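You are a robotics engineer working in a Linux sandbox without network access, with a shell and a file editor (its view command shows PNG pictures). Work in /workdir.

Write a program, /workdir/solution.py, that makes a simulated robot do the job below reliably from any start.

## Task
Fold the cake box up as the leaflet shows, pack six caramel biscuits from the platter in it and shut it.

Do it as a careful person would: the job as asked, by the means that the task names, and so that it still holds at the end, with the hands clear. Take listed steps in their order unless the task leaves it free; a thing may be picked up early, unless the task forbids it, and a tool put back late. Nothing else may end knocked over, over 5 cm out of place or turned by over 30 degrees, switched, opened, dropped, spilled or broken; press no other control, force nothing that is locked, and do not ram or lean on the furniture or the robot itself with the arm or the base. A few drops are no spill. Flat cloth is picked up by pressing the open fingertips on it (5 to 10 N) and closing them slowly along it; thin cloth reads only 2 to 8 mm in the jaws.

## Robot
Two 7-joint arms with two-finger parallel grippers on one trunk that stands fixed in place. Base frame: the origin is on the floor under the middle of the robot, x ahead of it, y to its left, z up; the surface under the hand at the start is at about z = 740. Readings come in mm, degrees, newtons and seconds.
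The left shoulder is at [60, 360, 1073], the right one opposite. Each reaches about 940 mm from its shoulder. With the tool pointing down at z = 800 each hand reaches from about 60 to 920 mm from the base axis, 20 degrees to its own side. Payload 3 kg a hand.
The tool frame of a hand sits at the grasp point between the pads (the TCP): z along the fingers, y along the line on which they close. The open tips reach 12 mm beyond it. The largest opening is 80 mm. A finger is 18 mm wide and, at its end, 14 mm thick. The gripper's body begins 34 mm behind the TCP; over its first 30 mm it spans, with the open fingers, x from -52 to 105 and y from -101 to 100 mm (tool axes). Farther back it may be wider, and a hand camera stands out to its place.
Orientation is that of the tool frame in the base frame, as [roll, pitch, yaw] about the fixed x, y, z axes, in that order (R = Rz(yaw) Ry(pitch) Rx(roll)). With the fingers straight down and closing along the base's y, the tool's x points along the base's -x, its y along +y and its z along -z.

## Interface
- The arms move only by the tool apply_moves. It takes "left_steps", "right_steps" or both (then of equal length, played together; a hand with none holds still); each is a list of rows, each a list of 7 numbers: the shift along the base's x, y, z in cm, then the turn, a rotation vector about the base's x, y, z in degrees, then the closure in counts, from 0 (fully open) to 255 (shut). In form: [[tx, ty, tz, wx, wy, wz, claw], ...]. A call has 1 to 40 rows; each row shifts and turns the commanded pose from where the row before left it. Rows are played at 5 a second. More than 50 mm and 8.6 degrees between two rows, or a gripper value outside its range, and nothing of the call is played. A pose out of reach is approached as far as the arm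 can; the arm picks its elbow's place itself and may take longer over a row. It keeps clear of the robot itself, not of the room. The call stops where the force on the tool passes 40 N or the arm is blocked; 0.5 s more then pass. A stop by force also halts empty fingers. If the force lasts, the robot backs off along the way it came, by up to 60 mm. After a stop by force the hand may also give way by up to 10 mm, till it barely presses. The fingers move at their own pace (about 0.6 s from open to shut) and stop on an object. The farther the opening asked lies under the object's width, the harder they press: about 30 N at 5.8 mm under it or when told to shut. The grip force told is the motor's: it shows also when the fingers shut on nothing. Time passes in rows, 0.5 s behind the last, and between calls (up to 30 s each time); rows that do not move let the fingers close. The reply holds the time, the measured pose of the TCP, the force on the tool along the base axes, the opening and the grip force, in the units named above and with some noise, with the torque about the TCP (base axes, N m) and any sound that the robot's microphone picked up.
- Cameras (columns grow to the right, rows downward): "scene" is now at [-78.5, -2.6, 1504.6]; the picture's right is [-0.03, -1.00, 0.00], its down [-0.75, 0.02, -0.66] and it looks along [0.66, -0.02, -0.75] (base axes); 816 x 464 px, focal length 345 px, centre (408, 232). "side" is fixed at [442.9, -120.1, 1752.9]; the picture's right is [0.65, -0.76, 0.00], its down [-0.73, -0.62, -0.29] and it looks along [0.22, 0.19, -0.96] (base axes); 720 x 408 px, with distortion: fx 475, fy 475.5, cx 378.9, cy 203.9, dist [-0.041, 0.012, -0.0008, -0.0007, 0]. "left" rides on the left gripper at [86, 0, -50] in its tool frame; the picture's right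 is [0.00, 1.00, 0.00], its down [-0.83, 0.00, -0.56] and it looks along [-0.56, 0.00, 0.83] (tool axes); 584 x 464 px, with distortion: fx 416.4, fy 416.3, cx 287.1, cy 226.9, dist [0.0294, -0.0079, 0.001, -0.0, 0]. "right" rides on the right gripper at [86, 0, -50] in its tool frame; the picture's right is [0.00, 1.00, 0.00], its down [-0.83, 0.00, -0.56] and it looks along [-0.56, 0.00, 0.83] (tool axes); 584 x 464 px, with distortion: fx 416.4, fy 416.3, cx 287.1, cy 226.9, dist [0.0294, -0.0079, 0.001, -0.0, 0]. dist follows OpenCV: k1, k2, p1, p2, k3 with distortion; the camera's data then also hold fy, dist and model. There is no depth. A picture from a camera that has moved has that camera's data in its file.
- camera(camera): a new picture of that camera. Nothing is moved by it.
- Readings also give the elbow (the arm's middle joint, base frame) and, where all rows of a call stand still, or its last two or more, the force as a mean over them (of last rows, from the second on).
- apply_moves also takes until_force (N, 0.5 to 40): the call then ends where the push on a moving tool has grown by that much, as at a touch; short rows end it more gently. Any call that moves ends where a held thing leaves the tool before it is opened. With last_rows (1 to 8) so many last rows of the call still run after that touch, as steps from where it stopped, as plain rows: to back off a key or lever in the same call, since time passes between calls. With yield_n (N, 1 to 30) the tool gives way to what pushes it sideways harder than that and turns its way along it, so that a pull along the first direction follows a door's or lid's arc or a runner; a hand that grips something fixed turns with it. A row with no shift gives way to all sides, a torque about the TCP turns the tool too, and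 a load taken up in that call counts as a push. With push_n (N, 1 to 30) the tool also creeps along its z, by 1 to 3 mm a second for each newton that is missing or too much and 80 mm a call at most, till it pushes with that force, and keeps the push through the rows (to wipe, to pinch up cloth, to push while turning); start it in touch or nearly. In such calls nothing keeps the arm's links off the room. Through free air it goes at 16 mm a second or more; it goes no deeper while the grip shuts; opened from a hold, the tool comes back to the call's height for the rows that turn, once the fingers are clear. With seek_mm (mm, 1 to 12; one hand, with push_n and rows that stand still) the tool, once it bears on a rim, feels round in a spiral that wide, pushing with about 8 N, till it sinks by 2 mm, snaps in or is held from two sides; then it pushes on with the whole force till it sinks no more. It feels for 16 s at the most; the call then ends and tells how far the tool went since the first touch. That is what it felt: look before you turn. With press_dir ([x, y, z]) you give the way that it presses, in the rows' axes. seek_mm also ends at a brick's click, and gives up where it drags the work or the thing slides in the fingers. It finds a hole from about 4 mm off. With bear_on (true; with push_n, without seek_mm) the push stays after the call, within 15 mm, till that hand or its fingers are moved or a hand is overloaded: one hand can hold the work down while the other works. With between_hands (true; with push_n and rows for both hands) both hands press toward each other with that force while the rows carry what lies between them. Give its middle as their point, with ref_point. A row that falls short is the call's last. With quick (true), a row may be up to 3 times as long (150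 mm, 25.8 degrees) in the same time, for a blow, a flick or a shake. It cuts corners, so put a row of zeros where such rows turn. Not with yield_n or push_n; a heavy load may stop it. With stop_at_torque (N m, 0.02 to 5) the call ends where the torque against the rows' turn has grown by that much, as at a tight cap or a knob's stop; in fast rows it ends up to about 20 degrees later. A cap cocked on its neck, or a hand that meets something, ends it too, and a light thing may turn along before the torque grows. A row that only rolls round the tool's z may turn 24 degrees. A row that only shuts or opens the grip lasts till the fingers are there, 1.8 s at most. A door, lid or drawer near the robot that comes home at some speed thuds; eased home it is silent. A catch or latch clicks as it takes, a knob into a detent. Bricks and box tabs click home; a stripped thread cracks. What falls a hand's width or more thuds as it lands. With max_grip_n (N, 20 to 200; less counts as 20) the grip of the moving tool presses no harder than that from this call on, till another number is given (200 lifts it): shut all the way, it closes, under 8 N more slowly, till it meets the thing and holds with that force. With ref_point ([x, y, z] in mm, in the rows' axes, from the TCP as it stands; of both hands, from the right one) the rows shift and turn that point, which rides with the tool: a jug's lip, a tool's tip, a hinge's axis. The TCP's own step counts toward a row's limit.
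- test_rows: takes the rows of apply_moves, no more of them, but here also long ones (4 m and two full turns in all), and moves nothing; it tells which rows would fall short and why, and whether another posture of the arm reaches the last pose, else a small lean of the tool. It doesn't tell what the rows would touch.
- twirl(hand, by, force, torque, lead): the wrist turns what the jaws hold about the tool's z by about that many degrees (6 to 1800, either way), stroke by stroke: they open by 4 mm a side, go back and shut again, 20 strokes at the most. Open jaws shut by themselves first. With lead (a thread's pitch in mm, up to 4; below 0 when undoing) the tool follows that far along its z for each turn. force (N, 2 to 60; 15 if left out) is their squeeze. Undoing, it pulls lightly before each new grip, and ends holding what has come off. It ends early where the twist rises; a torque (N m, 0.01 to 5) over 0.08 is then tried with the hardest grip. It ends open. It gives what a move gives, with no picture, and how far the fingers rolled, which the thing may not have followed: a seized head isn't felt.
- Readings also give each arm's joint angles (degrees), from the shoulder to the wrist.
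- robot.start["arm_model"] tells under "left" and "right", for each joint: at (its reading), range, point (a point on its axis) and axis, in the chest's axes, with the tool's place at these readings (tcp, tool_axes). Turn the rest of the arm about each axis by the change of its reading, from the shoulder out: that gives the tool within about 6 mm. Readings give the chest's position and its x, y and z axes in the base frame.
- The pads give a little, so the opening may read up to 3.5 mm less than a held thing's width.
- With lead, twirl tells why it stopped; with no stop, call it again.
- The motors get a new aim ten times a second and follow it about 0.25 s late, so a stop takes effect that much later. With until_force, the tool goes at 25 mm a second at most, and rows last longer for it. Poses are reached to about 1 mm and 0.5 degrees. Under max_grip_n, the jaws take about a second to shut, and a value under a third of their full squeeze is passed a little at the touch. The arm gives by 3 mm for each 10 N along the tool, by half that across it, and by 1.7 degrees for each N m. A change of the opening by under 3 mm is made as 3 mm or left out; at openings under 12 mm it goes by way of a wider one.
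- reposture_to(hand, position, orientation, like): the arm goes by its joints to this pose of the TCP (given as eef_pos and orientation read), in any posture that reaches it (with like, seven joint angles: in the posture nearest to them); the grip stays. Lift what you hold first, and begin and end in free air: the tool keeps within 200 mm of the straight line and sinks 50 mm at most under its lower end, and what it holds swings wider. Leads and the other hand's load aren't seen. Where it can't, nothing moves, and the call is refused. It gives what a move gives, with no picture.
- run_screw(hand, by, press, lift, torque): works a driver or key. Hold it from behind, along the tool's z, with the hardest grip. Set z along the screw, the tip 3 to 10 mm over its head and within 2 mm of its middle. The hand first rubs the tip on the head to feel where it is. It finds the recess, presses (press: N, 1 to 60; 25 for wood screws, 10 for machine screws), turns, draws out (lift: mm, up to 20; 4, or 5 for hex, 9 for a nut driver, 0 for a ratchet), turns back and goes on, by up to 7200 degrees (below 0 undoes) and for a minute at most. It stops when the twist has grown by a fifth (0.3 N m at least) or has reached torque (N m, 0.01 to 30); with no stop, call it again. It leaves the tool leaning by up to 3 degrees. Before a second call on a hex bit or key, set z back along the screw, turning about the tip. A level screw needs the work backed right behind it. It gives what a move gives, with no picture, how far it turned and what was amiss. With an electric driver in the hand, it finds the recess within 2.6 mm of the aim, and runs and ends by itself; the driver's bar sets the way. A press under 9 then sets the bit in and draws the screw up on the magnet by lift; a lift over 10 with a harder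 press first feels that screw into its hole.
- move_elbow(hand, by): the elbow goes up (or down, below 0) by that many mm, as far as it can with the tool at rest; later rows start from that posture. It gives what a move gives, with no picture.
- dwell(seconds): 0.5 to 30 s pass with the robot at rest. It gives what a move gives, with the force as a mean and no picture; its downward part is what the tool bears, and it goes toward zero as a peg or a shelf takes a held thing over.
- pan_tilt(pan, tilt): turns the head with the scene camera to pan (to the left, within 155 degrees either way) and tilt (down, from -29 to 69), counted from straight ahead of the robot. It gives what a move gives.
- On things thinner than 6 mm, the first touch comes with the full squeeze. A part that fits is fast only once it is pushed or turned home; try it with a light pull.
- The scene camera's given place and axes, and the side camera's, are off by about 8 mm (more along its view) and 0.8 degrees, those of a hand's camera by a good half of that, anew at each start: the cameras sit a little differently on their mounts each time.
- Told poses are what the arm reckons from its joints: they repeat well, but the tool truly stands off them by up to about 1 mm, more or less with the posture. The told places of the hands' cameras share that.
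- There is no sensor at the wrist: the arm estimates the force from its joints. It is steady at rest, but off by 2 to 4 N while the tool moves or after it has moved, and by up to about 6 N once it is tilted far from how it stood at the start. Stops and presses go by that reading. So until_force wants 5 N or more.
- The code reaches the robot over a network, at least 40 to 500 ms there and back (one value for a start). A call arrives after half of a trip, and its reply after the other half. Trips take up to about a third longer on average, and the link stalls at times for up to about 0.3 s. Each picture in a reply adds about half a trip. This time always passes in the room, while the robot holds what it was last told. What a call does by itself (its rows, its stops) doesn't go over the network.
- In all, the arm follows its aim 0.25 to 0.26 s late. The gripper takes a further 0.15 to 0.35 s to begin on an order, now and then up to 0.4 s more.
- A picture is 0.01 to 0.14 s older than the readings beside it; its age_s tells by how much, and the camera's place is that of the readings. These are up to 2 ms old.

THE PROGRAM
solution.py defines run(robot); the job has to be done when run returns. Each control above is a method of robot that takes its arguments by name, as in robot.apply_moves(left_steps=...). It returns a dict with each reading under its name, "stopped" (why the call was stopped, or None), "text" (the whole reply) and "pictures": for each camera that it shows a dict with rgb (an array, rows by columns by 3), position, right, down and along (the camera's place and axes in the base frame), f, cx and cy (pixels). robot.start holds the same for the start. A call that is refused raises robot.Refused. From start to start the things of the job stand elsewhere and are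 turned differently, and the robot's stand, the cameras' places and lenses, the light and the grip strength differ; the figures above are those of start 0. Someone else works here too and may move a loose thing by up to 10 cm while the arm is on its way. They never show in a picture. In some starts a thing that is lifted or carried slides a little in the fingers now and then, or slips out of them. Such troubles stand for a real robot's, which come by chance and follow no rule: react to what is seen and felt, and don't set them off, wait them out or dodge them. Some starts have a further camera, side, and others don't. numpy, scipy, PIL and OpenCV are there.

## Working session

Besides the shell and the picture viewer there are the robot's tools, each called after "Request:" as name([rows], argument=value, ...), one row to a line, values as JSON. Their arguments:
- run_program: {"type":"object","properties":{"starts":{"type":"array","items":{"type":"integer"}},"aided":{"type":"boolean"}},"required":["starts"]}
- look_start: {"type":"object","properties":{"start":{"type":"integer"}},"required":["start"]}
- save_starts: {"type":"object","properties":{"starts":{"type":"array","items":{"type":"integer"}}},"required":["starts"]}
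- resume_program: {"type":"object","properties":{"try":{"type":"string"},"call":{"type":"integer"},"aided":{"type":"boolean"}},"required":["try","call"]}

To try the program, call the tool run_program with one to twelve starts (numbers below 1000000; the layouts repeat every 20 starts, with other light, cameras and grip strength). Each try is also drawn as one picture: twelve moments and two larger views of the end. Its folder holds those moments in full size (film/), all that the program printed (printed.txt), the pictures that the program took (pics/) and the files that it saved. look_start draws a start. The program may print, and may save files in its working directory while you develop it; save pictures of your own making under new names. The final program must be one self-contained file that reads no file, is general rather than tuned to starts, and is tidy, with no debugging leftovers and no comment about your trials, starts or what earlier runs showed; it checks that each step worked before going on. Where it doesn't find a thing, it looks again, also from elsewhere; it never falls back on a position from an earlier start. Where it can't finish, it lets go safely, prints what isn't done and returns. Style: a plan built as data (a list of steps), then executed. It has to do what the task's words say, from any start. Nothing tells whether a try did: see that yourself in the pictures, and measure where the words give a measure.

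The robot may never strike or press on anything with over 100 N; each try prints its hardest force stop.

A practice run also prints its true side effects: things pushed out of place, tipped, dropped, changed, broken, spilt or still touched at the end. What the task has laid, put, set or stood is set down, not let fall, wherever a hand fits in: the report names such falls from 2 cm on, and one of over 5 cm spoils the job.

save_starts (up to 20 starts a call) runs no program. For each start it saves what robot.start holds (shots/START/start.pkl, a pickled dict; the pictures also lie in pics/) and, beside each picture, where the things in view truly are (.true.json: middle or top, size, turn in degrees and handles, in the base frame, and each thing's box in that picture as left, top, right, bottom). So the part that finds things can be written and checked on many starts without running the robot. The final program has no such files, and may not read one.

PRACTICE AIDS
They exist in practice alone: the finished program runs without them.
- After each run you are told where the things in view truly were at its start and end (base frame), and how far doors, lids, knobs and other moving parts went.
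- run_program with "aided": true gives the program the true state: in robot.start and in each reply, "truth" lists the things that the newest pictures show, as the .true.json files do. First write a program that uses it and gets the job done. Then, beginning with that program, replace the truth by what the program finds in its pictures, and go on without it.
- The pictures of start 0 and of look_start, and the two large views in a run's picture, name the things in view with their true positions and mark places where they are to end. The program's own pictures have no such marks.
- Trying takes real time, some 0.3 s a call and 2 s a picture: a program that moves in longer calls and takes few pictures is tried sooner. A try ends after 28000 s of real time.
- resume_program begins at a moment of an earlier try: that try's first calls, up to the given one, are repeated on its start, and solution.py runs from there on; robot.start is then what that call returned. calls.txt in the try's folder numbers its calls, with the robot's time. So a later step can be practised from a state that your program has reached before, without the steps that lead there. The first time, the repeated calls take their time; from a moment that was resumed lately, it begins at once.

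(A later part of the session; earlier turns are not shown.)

```bash
cd /workdir; ls; wc -l src/*; cat src/5_plan*
```

```text
dev
pics
runs
shots
solution.py
src
start0
v
  137 src/1_geometry.py
  261 src/2_arms.py
  134 src/3a_blank.py
  379 src/3b_vision.py
  414 src/4_steps.py
  128 src/5_plan.py
 1453 total
# --------------------------------------------------------------------------
# The plan
# --------------------------------------------------------------------------

# Stations are where the box has to lie; x counts from the table's near edge.
Station = namedtuple("Station", "x y yaw slack_x slack_y slack_yaw")
SIDE_OUT = Station(63, 238, 0, 3.5, 10, 2.2)    # the near side overhangs the edge
INLAND = Station(118, 238, 0, 10, 12, 4)        # both hands reach their ears
LID_OUT = Station(245, 230, 90, 5, 12, 2.5)     # the lid's end overhangs the edge
CORNER_OUT = Station(90, 175, 15, 5, 10, 2)     # a corner of the lid overhangs it


class Step(namedtuple("Step", "label station action arguments folds packed gape", defaults=((), {}, 0, 360))):
    """A step has worked once the pictures show its `folds`, so many biscuits `packed` and no wider a `gape` of the lid.

    A fold is given by its least and its usual angle; one that ends up hidden has no least."""

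    @property
    def usual(self):
        return {name: usual for name, (_, usual) in self.folds.items()}

    @property
    def least(self):
        return {name: least for name, (least, _) in self.folds.items() if least}


UPRIGHT = (72, 88)
SHUT = {"back wall": (78, 88), "lid": (70, 92), "tuck flap": (None, 88)}
PLAN = [
    Step("loosen the far side", SIDE_OUT, lever_far_side, (), {"far side": (16, 22)}),
    Step("crease the near side", SIDE_OUT, fold_side, (NEAR, 80, 0), {"near side": (27, 36)}),
    Step("crease the far side", SIDE_OUT, fold_side, (FAR, 80, 0), {"far side": (29, 36)}),
    Step("stand the far side", SIDE_OUT, fold_side, (FAR, 157, 20), {"far side": (70, 82)}),
    Step("stand the near side", SIDE_OUT, fold_side, (NEAR, 157, 20), {"near side": (70, 82)}),
    Step("turn the front ears in", INLAND, fold_ears, (FRONT,), {"near front ear": UPRIGHT, "far front ear": UPRIGHT}),
    Step("turn the back ears in", INLAND, fold_ears, (BACK,), {"near back ear": UPRIGHT, "far back ear": UPRIGHT}),
    Step("square the near side", INLAND, square_near_side),
    Step("lift the front wall", SIDE_OUT, lift_front_wall, (), {"front wall": (22, 31)}),
    Step("lock the front wall", SIDE_OUT, roll_front_wall, (),
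         {"front wall": (80, 90), "wall top": (None, 86), "inner wall": (None, 93)}),
    Step("crease the back wall", CORNER_OUT, crease_back_wall),
    Step("crease the tuck flap", LID_OUT, fold_lid_flap, (EY, 105, 0), {"tuck flap": (38, 53)}),
    Step("stand the near wing", LID_OUT, fold_lid_flap, (-EX, 172, 5), {"near wing": (86, 96)}),
    Step("stand the far wing", LID_OUT, fold_lid_flap, (EX, 172, 5), {"far wing": (86, 96)}),
    *[Step(f"pack biscuit {count}", CORNER_OUT, pack, packed=count) for count in range(1, len(SPOTS) + 1)],
    Step("tuck the lid in", CORNER_OUT, shut_lid, (), SHUT, gape=12),
    Step("press the lid home", None, press_lid, (), SHUT, gape=4.5),
    Step("slide the box clear of the edge", None, push_inland, (45,)),
]
TRIES = 6


class Job:
    def __init__(self, robot):
        self.hands = Hands(robot)
        self.eyes = Eyes(robot, self.hands)
        self.vacant = np.zeros(2)   # a place that a biscuit has been taken from
        self.failed_grips = []      # turns of the hand at which the next biscuit could not be taken

    @property
    def folds(self):
        return self.eyes.box.folds

    def approach(self, elbows=None, **poses):
        """Fly hands over some poses, see that the box is still in its place, and come down."""
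        for hand, pose in poses.items():
            self.hands.fly(hand, pose, (elbows or {}).get(hand, 25))
        self.eyes.confirm(poses)
        self.hands.go(**poses)

    def bring(self, station):
        table = self.eyes.table
        goal = Place(*table.world((station.x, station.y, 0))[:2], table.yaw + station.yaw)
        for _ in range(5):
            if (np.abs(vec(*self.hands.frame) - goal) <= station[3:]).all():
                return
            (carry if self.folds["far side"] > 65 else drag)(self, goal)
            self.eyes.survey()
        raise Trouble("the box could not be brought to its place")

    def shows(self, step):
        return (all(self.folds[name] >= least for name, least in step.least.items())
                and len(self.eyes.packed) >= step.packed and self.eyes.box.gape <= step.gape)

    def recover(self, step):
        """Get clear of the work and see how things stand."""
        self.hands.back_off()
        if self.eyes.table is None:
            self.eyes.calibrate()
            return
        self.hands.park()
        try:
            self.eyes.survey(watched=step.least)
        except Trouble:
            self.eyes.seek()
            self.eyes.survey(watched=step.least)

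    def carry_out(self, step):
        lost = self.eyes.table is None
        for _ in range(TRIES):
            try:
                if lost:
                    self.recover(step)
                    lost = False
                if not (step.folds or step.packed) or not self.shows(step):
                    if step.station:
                        self.bring(step.station)
                    step.action(self, *step.arguments)
                self.eyes.survey(step.usual, step.least)
                if self.shows(step):
                    return
                print(f"{step.label}: the pictures do not show it done")
            except Trouble as trouble:
                print(f"{step.label}: {trouble}")
                lost = True
        raise Trouble(f"{TRIES} tries to {step.label} failed")


def run(robot):
    job = Job(robot)
    for index, step in enumerate(PLAN):
        try:
            job.carry_out(step)
        except Trouble as trouble:
            job.hands.back_off()
            print(f"Stopped: {trouble}. Not done: {', '.join(later.label for later in PLAN[index:])}.")
            return
    print("The box is folded, packed with six biscuits and shut.")
```

```bash
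cd /workdir; cat src/4_steps*
```

```text
# --------------------------------------------------------------------------
# Moving the box
# --------------------------------------------------------------------------

def drag(job, goal):
    """Slide the blank over the table, under one hand at each end."""
    hands = job.hands
    pins = {"left": standing(0, 250, CARD, aim(0, (20 if hands.frame.x < 540 else -12) * EX)),
            "right": standing(0, -179, CARD, aim(90, 12 * EY))}
    job.approach(**{hand: shift(pin, 9 * EZ) for hand, pin in pins.items()})
    start = hands.frame
    hands.go(pace=4, **{hand: hands.pressing(hand, pin, 3.5) for hand, pin in pins.items()})
    hands.carry(HANDS, [start.toward(goal, share) for share in np.linspace(0, 1.08, 7)[1:]], pace=8)
    hands.go(**{hand: shift(hands.here(hand), 100 * EZ) for hand in HANDS})


def pinch_side(job, hand, side, y, lean=15, height=20):
    """Take a side wall between the pads, which also stands it upright."""
    toward = OUTWARD[hand]
    job.approach(**{hand: at((side * SIDE, y, height), aim(-90 * toward, lean * toward * EY), 44)})
    job.hands.jaws(hand, 0)
    if not 1.5 < job.hands.width(hand) < 6:
        raise Trouble("the side wall is not between the pads")


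def let_go(hands, hand, opening=30):
    hands.jaws(hand, opening)
    hands.go(**{hand: shift(hands.here(hand), -90 * hands.here(hand).axes[:, 2])})


def carry(job, goal):
    """Move the tray by its far side wall, just clear of the table."""
    hands = job.hands
    pinch_side(job, "left", FAR, 30, lean=10)
    start = hands.frame
    hands.go(left=shift(hands.here("left"), 3 * EZ))
    hands.carry(["left"], [start.toward(goal, share) for share in np.linspace(0, 1, 13)[1:]])
    hands.go(left=shift(hands.here("left"), -4 * EZ))
    let_go(hands, "left")


def push_inland(job, way):
    """Slide the shut box from the table's edge, with two fingertips on its near side."""
    start = at((-SIDE - 20, 0, 22), aim(0), 60)
    job.approach(right=start)
    job.hands.go(pace=5, right=shift(start, (way + 10) * EX))
    job.hands.go(pace=20, right=[shift(start, (way - 10) * EX), shift(start, (way - 10) * EX + 80 * EZ)])
    job.hands.frame = Place(*job.hands.frame.world(way * EX)[:2], job.hands.frame.yaw)


# --------------------------------------------------------------------------
# Folding
# --------------------------------------------------------------------------

def pusher(out, lean, aside=np.zeros(3)):
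    """Tool axes for pushing a flap that points `out`: leant that way, jaws along the crease."""
    return aim(bearing(out), aside, lean * out)


def sweep(hinge, out, angle, axes, length, floor=None):
    """The pose of a shut hand that has pushed a flap up to an angle from beneath."""
    normal, along = EZ * cos(angle) - out * sin(angle), out * cos(angle) + EZ * sin(angle)
    root, finger, corners = vec(*hinge) - CARD / 2 * normal, axes[:, 2], tip_corners(axes, 0)
    if finger @ normal < 0:     # the flap's edge rides on the side of the fingers
        tip = root + length * along + 12 * finger - FINGER_HALF * np.sign(axes[2, 0]) * axes[:, 0]
    else:                       # their tips bear on its face
        tip = root + (length - 12) * along - normal * (corners @ normal).max()
    if floor is not None:
        tip += finger * max(0, floor - tip[2] - corners[:, 2].min()) / finger[2]
    return at(tip, axes)


def lever_far_side(job):
    """Pin the far side to the table and tip the rest up about its crease."""
    hands = job.hands
    pin = standing(106, 60, CARD, aim(180, 20 * EX))

    def hook(angle):
        point = (SIDE - 213 * cos(angle), -65, 213 * sin(angle))
        return at(point, aim(180, -(45 + max(0, angle) / 3) * EX), spot=(FINGER_HALF, 0))

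    def yielding(angle):
        if angle > 35:
            return hands.pressing("left", pin, ramp(angle, [35, 50], [1.5, 6]))
        return shift(hands.pressing("left", pin, 1.5), 25 * math.tan(math.radians(35 - max(angle, 0))) * EZ)

    job.approach(left=shift(pin, 9 * EZ), right=shift(hook(-4), -35 * EX))
    hands.go(pace=5, left=hands.pressing("left", pin, 6), right=hook(-4))
    hands.go(rest=8, right=[hook(angle) for angle in range(-4, 61, 4)])
    angles = np.linspace(60, -4, 17)
    hands.go(left=[yielding(angle) for angle in angles], right=[hook(angle) for angle in angles])
    hands.go(left=shift(hands.here("left"), 60 * EZ), right=shift(hook(-4), -35 * EX))


def fold_side(job, side, top, dwell):
    """Hold the base down and sweep a side wall up to `top` degrees."""
    hands = job.hands
    first = min(36, job.folds["near side"]) - 12 if side == NEAR else min(36, job.folds["far side"]) - 3
    holder, worker = HANDS if side == NEAR else HANDS[::-1]
    out, apart, over = side * EX, -side * EY, top > 90
    pin = standing(*(40 * apart - 40 * over * out)[:2], CARD, aim(bearing(out), 12 * apart))
    axes = pusher(out, 45 if side == NEAR else 40, -10 * over * apart)

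    def arc(angle):
        return sweep(SIDE * out - 40 * apart + HINGE * EZ, out, angle, axes, 48.1, None if side == NEAR else 1.5)

    job.approach(**{worker: shift(arc(first), 25 * out), holder: shift(pin, 9 * EZ)})
    hands.press(holder, pin, 18)
    hands.go(pace=8, **{worker: arc(first)})
    hands.go(rest=4, **{worker: [arc(angle) for angle in np.linspace(first, top, round((top - first) / 6))]})
    hands.wait(dwell)
    clear = shift(arc(0.42 * top), 15 * out)
    hands.go(**{worker: [arc(angle) for angle in np.linspace(top, 0.42 * top, 8)] + [clear]})
    hands.go(**{worker: shift(clear, 60 * EZ), holder: shift(hands.here(holder), 90 * EZ)})


def fold_ears(job, end):
    """Hold the blank down at its other end and turn both ears of one end in."""
    hands = job.hands
    holder, worker = HANDS if end == FRONT else HANDS[::-1]
    pin = standing(0, 158, CARD, aim(0, 12 * EX), 80) if end == FRONT else standing(0, -150, CARD, aim(0, 12 * EX), 60)

    def turned(side, angle):
        along, normal = vec(-side * sin(angle), end * cos(angle), 0), vec(side * cos(angle), end * sin(angle), 0)
        axes = aim(-end * (90 + side * ramp(angle, [35, 90], [55, 0])), ramp(angle, [60, 100], [4, 0]) * normal)
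        finger = np.sign(axes[:, 1] @ (along if angle < 90 else -side * EX))
        edge = -np.sign(axes[:, 0] @ (normal if angle < 90 else end * EY))
        point = vec(side * 91, end * 91, 13) + 34 * along + CARD / 2 * normal
        return at(point, axes, 64, (FINGER_HALF * edge, 32 * finger))

    job.approach(**{holder: shift(pin, 9 * EZ)})
    hands.press(holder, pin, 16)
    for side in (FAR, NEAR):
        beside = shift(turned(side, 0), 22 * side * EX)
        hands.fly(worker, beside)
        hands.go(**{worker: [beside] + [turned(side, angle) for angle in np.linspace(0, 150, 21)]})
        hands.wait(8)
        hands.go(**{worker: [turned(side, angle) for angle in np.linspace(150, 100, 7)] + [shift(turned(side, 100), 60 * EZ)]})


def hold_tray(job):
    """Hold the tray down by its far side wall."""
    pinch_side(job, "left", FAR, 55)
    job.hands.go(left=shift(job.hands.here("left"), -2 * EZ))


def square_near_side(job):
    pinch_side(job, "right", NEAR, -45)
    job.hands.wait(3)
    let_go(job.hands, "right")


def lift_front_wall(job):
    """Hook under the corner of the front wall that overhangs the table's edge."""
    hands = job.hands

    def hook(angle):
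        point = (-77, -WALL - 82 * cos(angle), 82 * sin(angle) - 8)
        return at(point, aim(180, -45 * EX), spot=(FINGER_HALF, -FINGER))

    hold_tray(job)
    hands.reach("right", shift(hook(-4), -30 * EX))
    hands.go(pace=8, right=hook(-4))
    hands.go(rest=5, right=[hook(angle) for angle in np.linspace(-4, 70, 13)])
    clear = shift(hook(24), -30 * EX)
    hands.go(right=[hook(angle) for angle in np.linspace(70, 24, 7)] + [clear, shift(clear, 80 * EZ)])
    let_go(hands, "left")


def roll_front_wall(job):
    """Stand the front wall up, roll the inner wall over the ears and click its tabs home."""
    hands, x, opening = job.hands, -10, 36
    outer_face = (0, opening / 2 + FINGER)

    def rising(angle):
        axes = aim(0, -25 * EY)
        along, outside = vec(0, -cos(angle), sin(angle)), vec(0, -sin(angle), -cos(angle))
        edge = vec(x, -WALL, HINGE) + 104 * along + CARD / 2 * outside
        return at(edge + 12 * (axes[:, 2] if angle < 65 else -along), axes, opening, outer_face)

    def rolling(angle):
        axes = aim(0, -ramp(angle, [20, 90], [25, 0]) * EY)
        along, outside = vec(0, sin(angle), cos(angle)), vec(0, -cos(angle), sin(angle))
        point = vec(x, -WALL, 50.3) + 43 * along + outside * (CARD / 2 + max(0, FINGER * (axes[:, 1] @ outside)))
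        return at(point, axes, opening, outer_face)

    def astride(y, z, width):
        return at((x, y, z), aim(0), width)

    def squeeze(z, eased):
        hands.go(pace=5, rest=4, right=astride(-90.5, z, 0))
        hands.go(pace=5, rest=4, right=astride(-90.5, eased, 14))

    hold_tray(job)
    hands.reach("right", shift(rising(job.folds["front wall"] - 5), -15 * EY))
    hands.go(rest=2, right=[rising(angle) for angle in np.linspace(job.folds["front wall"] - 5, 90, 10)])
    hands.go(rest=2, right=[rolling(angle) for angle in np.linspace(0, 90, 13)])
    hands.clicks = 0
    hands.go(pace=5, rest=2, right=[astride(-83.5, 30, opening), astride(-85, 15, opening)])
    squeeze(15, 18)
    for z in (1, -2, -4):       # this low, the palm bears on the wall and seats the tabs
        hands.go(pace=4, rest=3, right=astride(-90.5, z, 14))
        squeeze(z, 7)
        if hands.clicks >= 2:
            break
    hands.go(pace=5, rest=2, right=astride(-90.5, 12, 30))
    hands.go(right=[astride(-90.5, 62, 30), astride(-150, 102, 30)])
    let_go(hands, "left")


def behind_lid(angle, length, lean, height=HINGE):
    """The left hand's pose for pushing the lid up about a crease at the back, at some height."""
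    axes = aim(-90, ramp(angle, [0, 20], [-12, 0]) * EX, ramp(angle, [0, 20], [40, lean]) * EY)
    return sweep((-40, WALL, height), EY, angle, axes, length)


def get_under_lid(job, under):
    """Hold the tray by its near side and put the left hand under the lid's overhanging corner."""
    pinch_side(job, "right", NEAR, -58, lean=28, height=35)
    job.hands.reach("left", shift(under, 40 * EY))
    job.hands.go(pace=8, left=under)


def crease_back_wall(job):
    """Raise the back wall with the lid, then lay it back to get at the lid's flaps."""
    hands, axes = job.hands, aim(-90, 15 * EX)
    arc = [behind_lid(angle, 267, ramp(angle, [40, 80], [50, 25])) for angle in np.linspace(0, 100, 21)]
    get_under_lid(job, behind_lid(-1.5, 267, 50))
    hands.go(left=arc)
    hands.wait(3)
    clear = shift(arc[3], 45 * EY)
    hands.go(left=arc[:2:-1] + [clear, standing(0, 380, 220, axes), standing(40, 180, 220, axes)])
    hands.go(left=[standing(40, WALL + 90 * cos(angle), CARD + 90 * sin(angle), axes) for angle in (60, 45, 30, 15, 4)])
    hands.press("left", standing(40, WALL + 90, CARD, axes), 15)
    hands.wait(10)
    hands.go(pace=20, left=standing(40, 180, 100, axes))
    let_go(hands, "right")


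def fold_lid_flap(job, out, top, dwell):
    """Hold the lid down and sweep a wing or the tuck flap, where it overhangs the table."""
    hands = job.hands
    side = out[0]
    holder, worker = HANDS[::-1] if side == FAR else HANDS
    if side:
        hinge, axes, elbow = (side * LID_SIDE, 280, HINGE), pusher(out, 35), 50
        pin = standing(-22 * side, 198, CARD, aim(bearing(out), -3 * EY, -16 * out))
    else:
        hinge, axes, elbow = (-35, LID_END, HINGE), pusher(out, 40, -15 * EX), 25
        pin = standing(35, 198, CARD, aim(90, 10 * EX))

    def arc(angle):
        return sweep(hinge, out, angle, axes, 40)

    beside = shift(arc(-8), 16 * out)
    job.approach({worker: elbow, holder: 40}, **{worker: shift(beside, 100 * EZ), holder: shift(pin, 9 * EZ)})
    hands.press(holder, pin, 24)
    hands.go(**{worker: beside})
    hands.go(pace=8, **{worker: arc(-8)})
    hands.go(rest=4, **{worker: [arc(angle) for angle in np.linspace(-8, top, 28)]})
    hands.wait(dwell)
    hands.go(**{worker: [arc(angle) for angle in np.linspace(top, 80, 12)] + [shift(arc(80), 10 * out + 60 * EZ)]})
    hands.go(**{holder: shift(hands.here(holder), 90 * EZ)})


# --------------------------------------------------------------------------
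# Packing and shutting
# --------------------------------------------------------------------------

HOVER = 72.0            # height of the fingertips that takes a biscuit well over the walls
ASTRIDE = 56.0          # opening for coming down round a biscuit
SPINS = np.arange(-45, 151, 7.5)    # turns of the hand that its wrist joins up


def best_view(box, biscuit):
    """The least turn of the hand at which its camera sees a biscuit past the walls."""
    def merit(spin):
        eye = box.place.world(vec(*biscuit.middle[:2], HOVER + 62) + 86 * aim(spin)[:, 0])
        return (box.depth(eye, box.place.world(biscuit.middle + RIM * EZ + 20 * CIRCLE)) > 0).mean() - abs(spin) / 1000

    return max(SPINS, key=merit)


def best_grip(biscuit, others, view, failed):
    """A turn of the hand at which its fingers have room and meet a biscuit's rim level; the nearest to `view`."""
    def merit(spin):
        corners = biscuit.middle + tip_corners(aim(spin), ASTRIDE)
        from_walls = np.sign(beyond_walls(biscuit.middle)) * (beyond_walls(corners) - 4) - 12
        room = min(8, *from_walls, *(distances(corners, others) - BISCUIT / 2))
        uneven = BISCUIT / 2 * sin(abs(biscuit.tilt @ aim(spin)[:, 0]))
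        repeats = sum(abs(sin(spin - other)) < 0.3 for other in failed)
        return room - 2 * max(0, uneven - 4) - 6 * repeats - abs(spin - view) / 100

    return max(SPINS, key=merit)


def take_biscuit(job, biscuit):
    """Centre the open fingers over a biscuit, turn them clear of its neighbours and take it lightly by its rim."""
    hands, view = job.hands, best_view(job.eyes.box, biscuit)
    hands.fly("right", at(biscuit.middle, aim(view), ASTRIDE))
    for _ in range(5):
        guess = biscuit.middle
        hands.go(right=at((*guess[:2], HOVER), aim(view), ASTRIDE))
        biscuit, others = job.eyes.biscuit_below(guess)
        if math.dist(biscuit.middle[:2], guess[:2]) < 4:
            break
    else:
        raise Trouble("the hand could not be centred over the biscuit")
    spin = best_grip(biscuit, others, view, job.failed_grips)
    job.failed_grips.append(spin)
    hands.go(right=[at((*biscuit.middle[:2], HOVER - 8), aim(step), ASTRIDE) for step in ((view + spin) / 2, spin)])
    hands.feel("right", at(biscuit.middle - 5 * EZ, aim(spin), ASTRIDE))
    for opening in BISCUIT + vec(6.7, 3.6, 0.5, -2.6):
        hands.jaws("right", opening, grip=20)
        if hands.grip("right") > 3.5:
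            job.failed_grips.clear()
            return biscuit, spin
    raise Trouble("no biscuit is between the pads")


def free_spot(eyes, taken):
    """The first spot with room on it. Under a biscuit that lay high there may be another."""
    lying = np.vstack([eyes.packed, eyes.strays])
    lying = np.vstack([lying[distances(lying, taken[None]) > 20], *[taken] * int(taken[2] > CARD + 1.5 * MIDDLE)])
    return SPOTS[np.minimum(distances(SPOTS, lying), BISCUIT + 1).argmax()]


def put_biscuit(hands, biscuit, spin, point, axes):
    """Carry the held biscuit over the walls, bring the fingertips down to a point and let go."""
    way = np.linspace((*biscuit.middle[:2], spin), (*point[:2], 90), 13)
    heights = np.interp(np.abs(beyond_walls(way) - 5), [50, 90], [HOVER, 48]) + sag(biscuit.tilt)
    pinch = hands.here("right").opening
    path = [at((x, y, height), aim(spin), pinch) for (x, y, spin), height in zip(way, heights)]
    hands.go(pace=20, laden=True, right=path[:1] + path + [at(point + 26 * EZ, axes, pinch)])
    hands.feel("right", at(point, axes, pinch))
    hands.jaws("right", 53)
    hands.go(pace=20, grip=200, right=at(point - 70 * axes[:, 2], axes, 53))


def pack(job):
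    """Set the next biscuit down on a free spot. One that stands on its edge is only tipped over, where another lay."""
    hands, eyes = job.hands, job.eyes
    biscuit, spin = take_biscuit(job, eyes.next_biscuit())
    job.vacant, eyes.mislaid = max(job.vacant, biscuit.middle[:2], key=beyond_walls), True
    if np.linalg.norm(biscuit.tilt) < 60:
        spot = vec(*free_spot(eyes, biscuit.middle), CARD + 5 + sag(biscuit.tilt))
        put_biscuit(hands, biscuit, spin, spot, aim(90))
        eyes.filled = np.vstack([eyes.filled, spot])
    else:
        lean = -15 if 0 < biscuit.tilt @ aim(spin)[:, 1] < 76 else 45
        put_biscuit(hands, biscuit, spin, vec(*job.vacant, PLATTER + 15), aim(90, lean * EY))
    eyes.mislaid = False


def on_lid(gape, lean=8):
    """The right hand's pose with one fingertip on the lid near its front."""
    point = (45, -47, HEIGHT + CARD / 2 + 142 * sin(gape) + max(0, FINGER * sin(lean)))
    return at(point, aim(180, lean * EY), 44, (0, -22))


def lower_lid(hands, gape):
    hands.go(rest=2, right=[on_lid(angle) for angle in np.linspace(gape, -0.4, 8)])
    hands.wait(5)
    hands.go(pace=15, right=shift(hands.here("right"), 100 * EZ))


def press_lid(job):
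    job.approach(right=on_lid(job.eyes.box.gape + 4))
    lower_lid(job.hands, job.eyes.box.gape)


def shut_lid(job):
    """Swing the lid over, tuck its flap in behind the front wall and press it down."""
    hands = job.hands

    def rising(angle):
        return behind_lid(angle, ramp(angle, [42, 60, 75, 90], [228, 205, 190, 130]), 50)

    def leaning(angle):
        return behind_lid(angle, 81, ramp(angle, [110, 150], [50, 32]), HEIGHT)

    def tucking(gape, fold, behind=35.0, below=18.0):
        """One finger lies on the lid and the other on the tuck flap."""
        along, normal = vec(0, -cos(gape), sin(gape)), vec(0, sin(gape), cos(gape))
        crease = vec(45, WALL, HEIGHT) + LID * along
        upper = crease - behind * along + CARD / 2 * normal
        lower = (crease + below * (along * cos(fold) - normal * sin(fold))
                 + CARD / 2 * (normal * cos(fold) + along * sin(fold)))
        span = upper - lower
        return at((upper + lower) / 2, aim(180, bearing((span[1], -span[2])) * EY), np.linalg.norm(span))

    first = np.clip(job.folds["back wall"] - 10, -1.5, 70)
    get_under_lid(job, rising(first))
    hands.go(pace=20, left=[rising(angle) for angle in np.linspace(first, 90, 19)])
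    hands.go(left=[leaning(angle) for angle in range(95, 131, 5)])
    hands.jaws("right", 24)
    hands.go(right=[shift(hands.here("right"), vec(0, -18, 32)), shift(hands.here("right"), vec(0, -170, 90))])
    hands.go(left=[leaning(angle) for angle in np.linspace(135, 156, 5)])
    taking = tucking(24, 40, 24, 26)
    hands.fly("right", shift(taking, vec(0, -90, 60)))
    hands.go(right=[shift(taking, vec(0, -20, 25)), shift(taking, vec(0, 0, 6))])
    hands.go(pace=5, right=tucking(20, 40, 24, 26))
    backstop = at((20, WALL + CARD / 2, 44), aim(-90, 28 * EY), 80, (-FINGER_HALF, 0))
    hands.go(left=[shift(hands.here("left"), vec(0, 40, 30)), shift(backstop, vec(0, 25, 40)), shift(backstop, 12 * EY)])
    hands.go(pace=4, left=backstop)
    hands.go(rest=2, right=[tucking(20, fold, ramp(fold, [40, 100], [24, 35]), ramp(fold, [40, 70], [26, 18]))
                            for fold in np.linspace(40, 120, 9)])
    hands.go(rest=1, right=[tucking(gape, 120) for gape in np.linspace(20, 9.5, 7)])
    hands.go(pace=5, right=on_lid(9.5, -8))
    hands.go(left=shift(backstop, vec(0, 90, 90)))
    hands.go(pace=5, right=on_lid(9.5))
    lower_lid(hands, 9.5)
```

```bash
cd /workdir; cat src/1_geometry.py src/2_arms.py
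```

```text
"""Fold a cake box from its flat blank, pack six biscuits in it and shut it.

Lengths are in mm, angles in degrees and forces in N. Hand poses are given in
the box's frame: its origin lies on the table under the middle of the base,
+Y points to the lid and +Z up. "Near" parts lie at -X, "far" parts at +X.

A crease keeps only some 55 % of its greatest bend, so whatever has to stand
by itself is folded far over. The tuck flap is left springy on purpose: it
bears on the front wall and so holds the lid down.
"""
import itertools
import math
import re
from collections import namedtuple

import cv2
import numpy as np
from scipy.linalg import block_diag
from scipy.ndimage import label, map_coordinates, white_tophat
from scipy.spatial.transform import Rotation

HANDS = ("left", "right")
OUTWARD = {"left": 1, "right": -1}
NEAR, FAR = -1, 1
FRONT, BACK = -1, 1
TABLE = 740.0
EX, EY, EZ = np.eye(3)


class Trouble(Exception):
    """A step went wrong: the hands back off and the step may be tried again."""


# --------------------------------------------------------------------------
# Geometry
# --------------------------------------------------------------------------

TIP = 12.0          # the fingertips reach this far beyond the TCP
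FINGER_HALF = 9.0   # half a finger's width
FINGER = 14.5       # a fingertip's thickness

Pose = namedtuple("Pose", "point axes opening")


def sin(angle):
    return math.sin(math.radians(angle))


def cos(angle):
    return math.cos(math.radians(angle))


def bearing(vector):
    return math.degrees(math.atan2(vector[1], vector[0]))


def vec(*values):
    return np.array(values, float)


def unit(vector):
    return vector / np.linalg.norm(vector, axis=-1, keepdims=True)


def turn(rotation_vector):
    return Rotation.from_rotvec(rotation_vector, degrees=True).as_matrix()


def turn_between(old, new):
    return Rotation.from_matrix(new @ old.T).as_rotvec(degrees=True)


def ramp(value, span, outputs):
    return float(np.interp(value, span, outputs))


class Place(namedtuple("Place", "x y yaw")):
    """A frame that lies on the table."""

    @property
    def origin(self):
        return vec(self.x, self.y, TABLE)

    @property
    def axes(self):
        return turn(self.yaw * EZ)

    def world(self, points):
        return self.origin + np.asarray(points, float) @ self.axes.T

    def local(self, points):
        return (points - self.origin) @ self.axes

    def world_pose(self, pose):
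        return Pose(self.world(pose.point), self.axes @ pose.axes, pose.opening)

    def local_pose(self, pose):
        return Pose(self.local(pose.point), self.axes.T @ pose.axes, pose.opening)

    def toward(self, other, share):
        return Place(*(vec(*self) + share * (vec(*other) - vec(*self))))


def aim(spin, *leans):
    """Tool axes: fingers down, the camera at bearing 180 + spin, then leant.

    Each lean is a level vector: the hand leans that way by its length."""
    axes = turn(spin * EZ) @ np.diag([-1.0, 1.0, -1.0])
    for lean in leans:
        axes = turn(np.cross(EZ, lean)) @ axes
    return axes


def tip_corners(axes, opening):
    """The corners of the fingertips, from the middle between them."""
    return np.array([[x, sign * (opening / 2 + y), 0] for x in (-FINGER_HALF, FINGER_HALF)
                     for sign in (-1, 1) for y in (0, FINGER)]) @ axes.T


def at(point, axes, opening=0.0, spot=(0, 0)):
    """The pose that puts a spot (tool x, y) of the fingertips' plane on a point."""
    return Pose(vec(*point) - axes @ vec(*spot, TIP), axes, opening)


def standing(x, y, z, axes, opening=0.0):
    """The pose over x, y whose lowest fingertip corner is at height z."""
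    return at((x, y, z - tip_corners(axes, opening)[:, 2].min()), axes, opening)


def shift(pose, by=0.0, opening=None):
    return Pose(pose.point + by, pose.axes, pose.opening if opening is None else opening)


def raised(pose, height):
    return shift(pose, max(0.0, height - pose.point[2]) * EZ)


# --------------------------------------------------------------------------
# The arms
# --------------------------------------------------------------------------

def angle_about(axis, old, new):
    """The turns about an axis that take vectors to others."""
    along = (old @ axis) * (new @ axis)
    return np.degrees(np.arctan2(np.cross(old, new) @ axis, (old * new).sum(-1) - along))


def two_turns(outer, inner, old, new, branch):
    """The turns about two square axes that take vectors to others (NaN if none)."""
    a, b = (new @ outer)[..., None], (old @ inner)[..., None]
    rest = (new * new).sum(-1, keepdims=True) - a * a - b * b
    middle = a * outer + b * inner + branch * np.sqrt(np.where(rest > 0, rest, np.nan)) * np.cross(outer, inner)
    return angle_about(outer, middle, new), angle_about(inner, old, middle)


class Arm:
    """Kinematics of one arm, used to choose where its elbow goes."""

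    def __init__(self, start, hand):
        model = start["arm_model"][hand]
        chest = np.array(start["chest axes"]).T
        self.outward = OUTWARD[hand]
        self.zero, self.range = vec(*model["at"]), np.array(model["range"], float)
        self.points = np.array(model["point"]) @ chest.T + start["chest position"]
        self.axes = unit(np.array(model["axis"]) @ chest.T)
        self.tcp = chest @ model["tcp"] + start["chest position"]
        self.tool = chest @ np.array(model["tool_axes"]).T
        self.shoulder = self.points[0]

    def spin(self, joint, angles):
        return Rotation.from_rotvec(np.nan_to_num(angles)[:, None] * self.axes[joint], degrees=True)

    def postures(self, pose):
        """Joint readings that reach a pose, and how far out each has its elbow."""
        shoulder, elbow, wrist, flange = self.points[[0, 3, 4, 6]]
        axes = self.axes
        roll = np.arange(*self.range[6], 1.0) - self.zero[6]
        tool = Rotation.from_matrix(pose.axes @ self.tool.T)
        hand = tool * self.spin(6, -roll)
        reach = pose.point + tool.apply(flange - self.tcp) + hand.apply(wrist - flange) - shoulder
        fore, upper = wrist - elbow, shoulder - elbow
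        cosine = (fore @ fore + upper @ upper - (reach * reach).sum(1)) / (2 * math.sqrt((fore @ fore) * (upper @ upper)))
        bent = angle_about(axes[3], fore, upper)
        bend = bent - np.sign(bent) * np.degrees(np.arccos(np.where(np.abs(cosine) < 1, cosine, np.nan)))
        to_shoulder = self.spin(3, -bend).apply(upper) - fore
        line = unit(reach)
        left = unit(np.cross(EZ, line))
        found, swivels = [], []
        for wrist_branch in (-1, 1):
            q5, q6 = two_turns(axes[4], axes[5], hand.inv().apply(-reach), to_shoulder, wrist_branch)
            arm = hand * (self.spin(3, bend) * self.spin(4, q5) * self.spin(5, q6)).inv()
            out = arm.apply(-upper)
            swivel = np.arctan2(self.outward * (out * left).sum(1), (out * np.cross(line, left)).sum(1))
            for shoulder_branch in (-1, 1):
                q1, q2 = two_turns(axes[0], axes[1], axes[2], arm.apply(axes[2]), shoulder_branch)
                rest = (self.spin(0, q1) * self.spin(1, q2)).inv() * arm
                q3 = angle_about(axes[2], axes[3], rest.apply(axes[3]))
                found.append(np.column_stack([q1, q2, q3, bend, q5, q6, roll]) + self.zero)
                swivels.append(np.degrees(swivel))
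        low, high = self.range.T
        joints = (np.vstack(found) - low) % 360 + low
        valid = (joints < high).all(1)
        return joints[valid], np.concatenate(swivels)[valid]

    def posture(self, pose, elbow):
        """An easy posture for a pose, with the elbow about so many degrees out."""
        joints, swivels = self.postures(pose)
        if not len(joints):
            raise Trouble("a pose is out of reach")
        room = np.minimum(joints - self.range[:, 0], self.range[:, 1] - joints)
        cost = (np.abs(swivels - elbow) + 2 * np.maximum(0, 18 - room).sum(1)
                + 0.1 * np.abs(joints[:, [2, 4]]).sum(1) + 30 * (joints[:, 1] < 0))
        return joints[cost.argmin()]


class Hands:
    """Moves both hands through poses that are given in `frame`."""

    CRUISE = 165.0

    def __init__(self, robot):
        self.robot = robot
        self.readings = robot.start
        self.arms = {hand: Arm(robot.start, hand) for hand in HANDS}
        self.frame = Place(0.0, 0.0, 0.0)
        self.aims = {hand: self.measured(hand, min(80.0, self.width(hand))) for hand in HANDS}
        self.clicks = 0
        self.last_flown = "right"

    def width(self, hand):
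        return self.readings[hand + "_width"]

    def force(self, hand):
        return vec(*self.readings[hand + "_contact_force"])

    def grip(self, hand):
        return self.readings[hand + "_gripper_force"]

    def holds(self, hand):
        return self.grip(hand) > 2 and self.width(hand) > 1.5

    def measured(self, hand, opening):
        axes = Rotation.from_euler("xyz", self.readings[hand + "_orientation"], degrees=True).as_matrix()
        return Pose(vec(*self.readings[hand + "_eef_pos"]), axes, opening)

    def here(self, hand):
        return self.frame.local_pose(self.aims[hand])

    def call(self, control, **arguments):
        try:
            self.readings = getattr(self.robot, control)(**arguments)
        except self.robot.Refused as refusal:
            self.give_up_aims(HANDS, f"a move was refused: {refusal}")
        self.clicks += self.readings["text"].count("click")
        if self.readings["stopped"]:
            self.give_up_aims(HANDS, f"a move was stopped: {self.readings['stopped']}")

    def give_up_aims(self, hands, why):
        for hand in hands:
            self.aims[hand] = self.measured(hand, self.aims[hand].opening)
        raise Trouble(why)

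    def rows(self, paths, pace):
        """The rows that take hands along their paths together, and for each row the pose that it heads for."""
        aims, rows, legs = dict(self.aims), {hand: [] for hand in paths}, []
        for leg in range(max(map(len, paths.values()))):
            goals = {hand: self.frame.world_pose(path[min(leg, len(path) - 1)]) for hand, path in paths.items()}
            moves = {hand: (goal.point - aims[hand].point, turn_between(aims[hand].axes, goal.axes))
                     for hand, goal in goals.items()}
            count = max(1, *(math.ceil(max(np.linalg.norm(way) / pace, np.linalg.norm(twist) / 8.0))
                             for way, twist in moves.values()))
            for hand, (way, twist) in moves.items():
                for opening in np.linspace(aims[hand].opening, goals[hand].opening, count + 1)[1:]:
                    rows[hand].append(vec(*(way / count / 10), *(twist / count), 255 * (1 - opening / 80)).tolist())
            aims.update(goals)
            legs += [leg] * count
        return rows, legs

    def go(self, pace=40.0, rest=0, grip=None, touch=None, laden=False, **paths):
        """Move hands together, each to a pose or along a list of them.

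        A row is at most `pace` long; `rest` rows without motion follow. A flap that slides off
        a finger is told as a thing that left the tool: only a `laden` hand gives up at that."""
        paths = {hand: [path] if isinstance(path, Pose) else path for hand, path in paths.items()}
        rows, legs = self.rows(paths, pace)
        options = {name: value for name, value in (("max_grip_n", grip), ("until_force", touch)) if value}
        for hand, steps in rows.items():
            steps += [[0.0] * 6 + steps[-1][6:]] * rest
            self.aims[hand] = self.frame.world_pose(paths[hand][-1])
        for first in range(0, len(legs) + rest, 40):
            try:
                self.call("apply_moves", **options,
                          **{hand + "_steps": steps[first:first + 40] for hand, steps in rows.items()})
            except Trouble as trouble:
                slid = re.search(r"row (\d+).*left the tool", str(trouble))
                if laden or not slid:
                    raise
                leg = legs[:first + int(slid[1])][-1]
                self.go(pace, rest, grip, touch, **{hand: path[leg:] or path[-1:] for hand, path in paths.items()})
                return
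        for hand in paths:
            miss = np.linalg.norm(self.measured(hand, 0).point - self.aims[hand].point)
            if miss > 5 + 0.6 * np.linalg.norm(self.force(hand)):
                self.give_up_aims([hand], f"the {hand} hand fell short by {miss:.0f} mm")

    def wait(self, seconds):
        if seconds:
            self.call("dwell", seconds=seconds)

    def fly(self, hand, pose, elbow=25.0):
        """Rise, then go by the joints to the cruising height over a pose."""
        if self.here(hand).point[2] < self.CRUISE - 10:
            self.go(**{hand: raised(self.here(hand), self.CRUISE)})
        goal = self.frame.world_pose(raised(pose, self.CRUISE))
        if np.linalg.norm([goal.point - self.aims[hand].point, turn_between(self.aims[hand].axes, goal.axes)]) > 4:
            self.call("reposture_to", hand=hand, position=goal.point.tolist(),
                      orientation=Rotation.from_matrix(goal.axes).as_euler("xyz", degrees=True).tolist(),
                      like=self.arms[hand].posture(goal, elbow).tolist())
            self.aims[hand], self.last_flown = self.measured(hand, self.aims[hand].opening), hand
        if abs(self.aims[hand].opening - pose.opening) > 1:
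            self.jaws(hand, pose.opening)

    def pose_both(self, poses):
        """Fly both hands to poses of the room, first the one that went in last; else the other way round."""
        first, second = sorted(HANDS, key=lambda hand: hand != self.last_flown)
        try:
            self.fly(first, self.frame.local_pose(poses[first]))
        except Trouble as trouble:
            print(f"the {first} hand has to wait: {trouble}")
            first, second = second, first
            self.fly(first, self.frame.local_pose(poses[first]))
        self.fly(second, self.frame.local_pose(poses[second]))

    def park(self):
        self.pose_both({hand: Pose(vec(450, 40 + 500 * side, TABLE + 260), aim(0), 80.0) for hand, side in OUTWARD.items()})

    def reach(self, hand, pose):
        self.fly(hand, pose)
        self.go(**{hand: pose})

    def jaws(self, hand, opening, grip=None):
        self.go(rest=3, grip=grip, **{hand: shift(self.here(hand), opening=opening)})

    def feel(self, hand, pose):
        """Come down slowly to a pose; a touch just short of it counts as being there."""
        try:
            self.go(pace=2.4, touch=7, **{hand: pose})
        except Trouble:
            if np.linalg.norm(self.here(hand).point - pose.point) > 7:
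                raise

    def pressing(self, hand, pose, depth):
        """An aim so far under a pose on the card that the hand bears on it without creeping."""
        home = unit((self.frame.local(self.arms[hand].shoulder) - pose.point) * [1, 1, 0])
        return shift(pose, depth * (home / 3 - EZ))

    def press(self, hand, pose, force):
        """Bear on the card at a pose with about the given force."""
        unloaded, depth = self.force(hand)[2], force / 3
        for _ in range(4):
            self.go(pace=4, rest=1, **{hand: self.pressing(hand, pose, depth)})
            lack = force - (self.force(hand)[2] - unloaded)
            if abs(lack) < 2.5:
                return
            depth += np.clip(lack / 2.4, -3, 5)
        if lack > force / 2:
            raise Trouble("the card was not felt under the hand")

    def carry(self, hands, places, pace=15.0):
        """Take the frame through some places, and these hands along with it."""
        held = {hand: self.here(hand) for hand in hands}
        self.go(pace=pace, laden=True, **{hand: [self.frame.local_pose(place.world_pose(pose)) for place in places]
                                          for hand, pose in held.items()})
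        self.frame = places[-1]

    def back_off(self):
        """Set down and let go what is held, draw the fingers out along themselves and lift both hands."""
        for hand in sorted(HANDS, key=self.holds):
            if self.here(hand).point[2] < self.CRUISE - 10:
                for move in (self.set_down, self.release, self.withdraw):
                    try:
                        move(hand)
                    except Trouble as trouble:
                        print(f"while backing off: {trouble}")

    def set_down(self, hand):
        if self.holds(hand) and self.width(hand) > 30:
            self.feel(hand, shift(self.here(hand), (TIP + 6 - self.here(hand).point[2]) * EZ))

    def release(self, hand):
        if self.holds(hand):
            self.jaws(hand, min(80, self.width(hand) + 10))

    def withdraw(self, hand):
        out = shift(self.here(hand), -60 * self.here(hand).axes[:, 2])
        self.go(pace=15, grip=200, **{hand: [out, raised(out, self.CRUISE)]})
```

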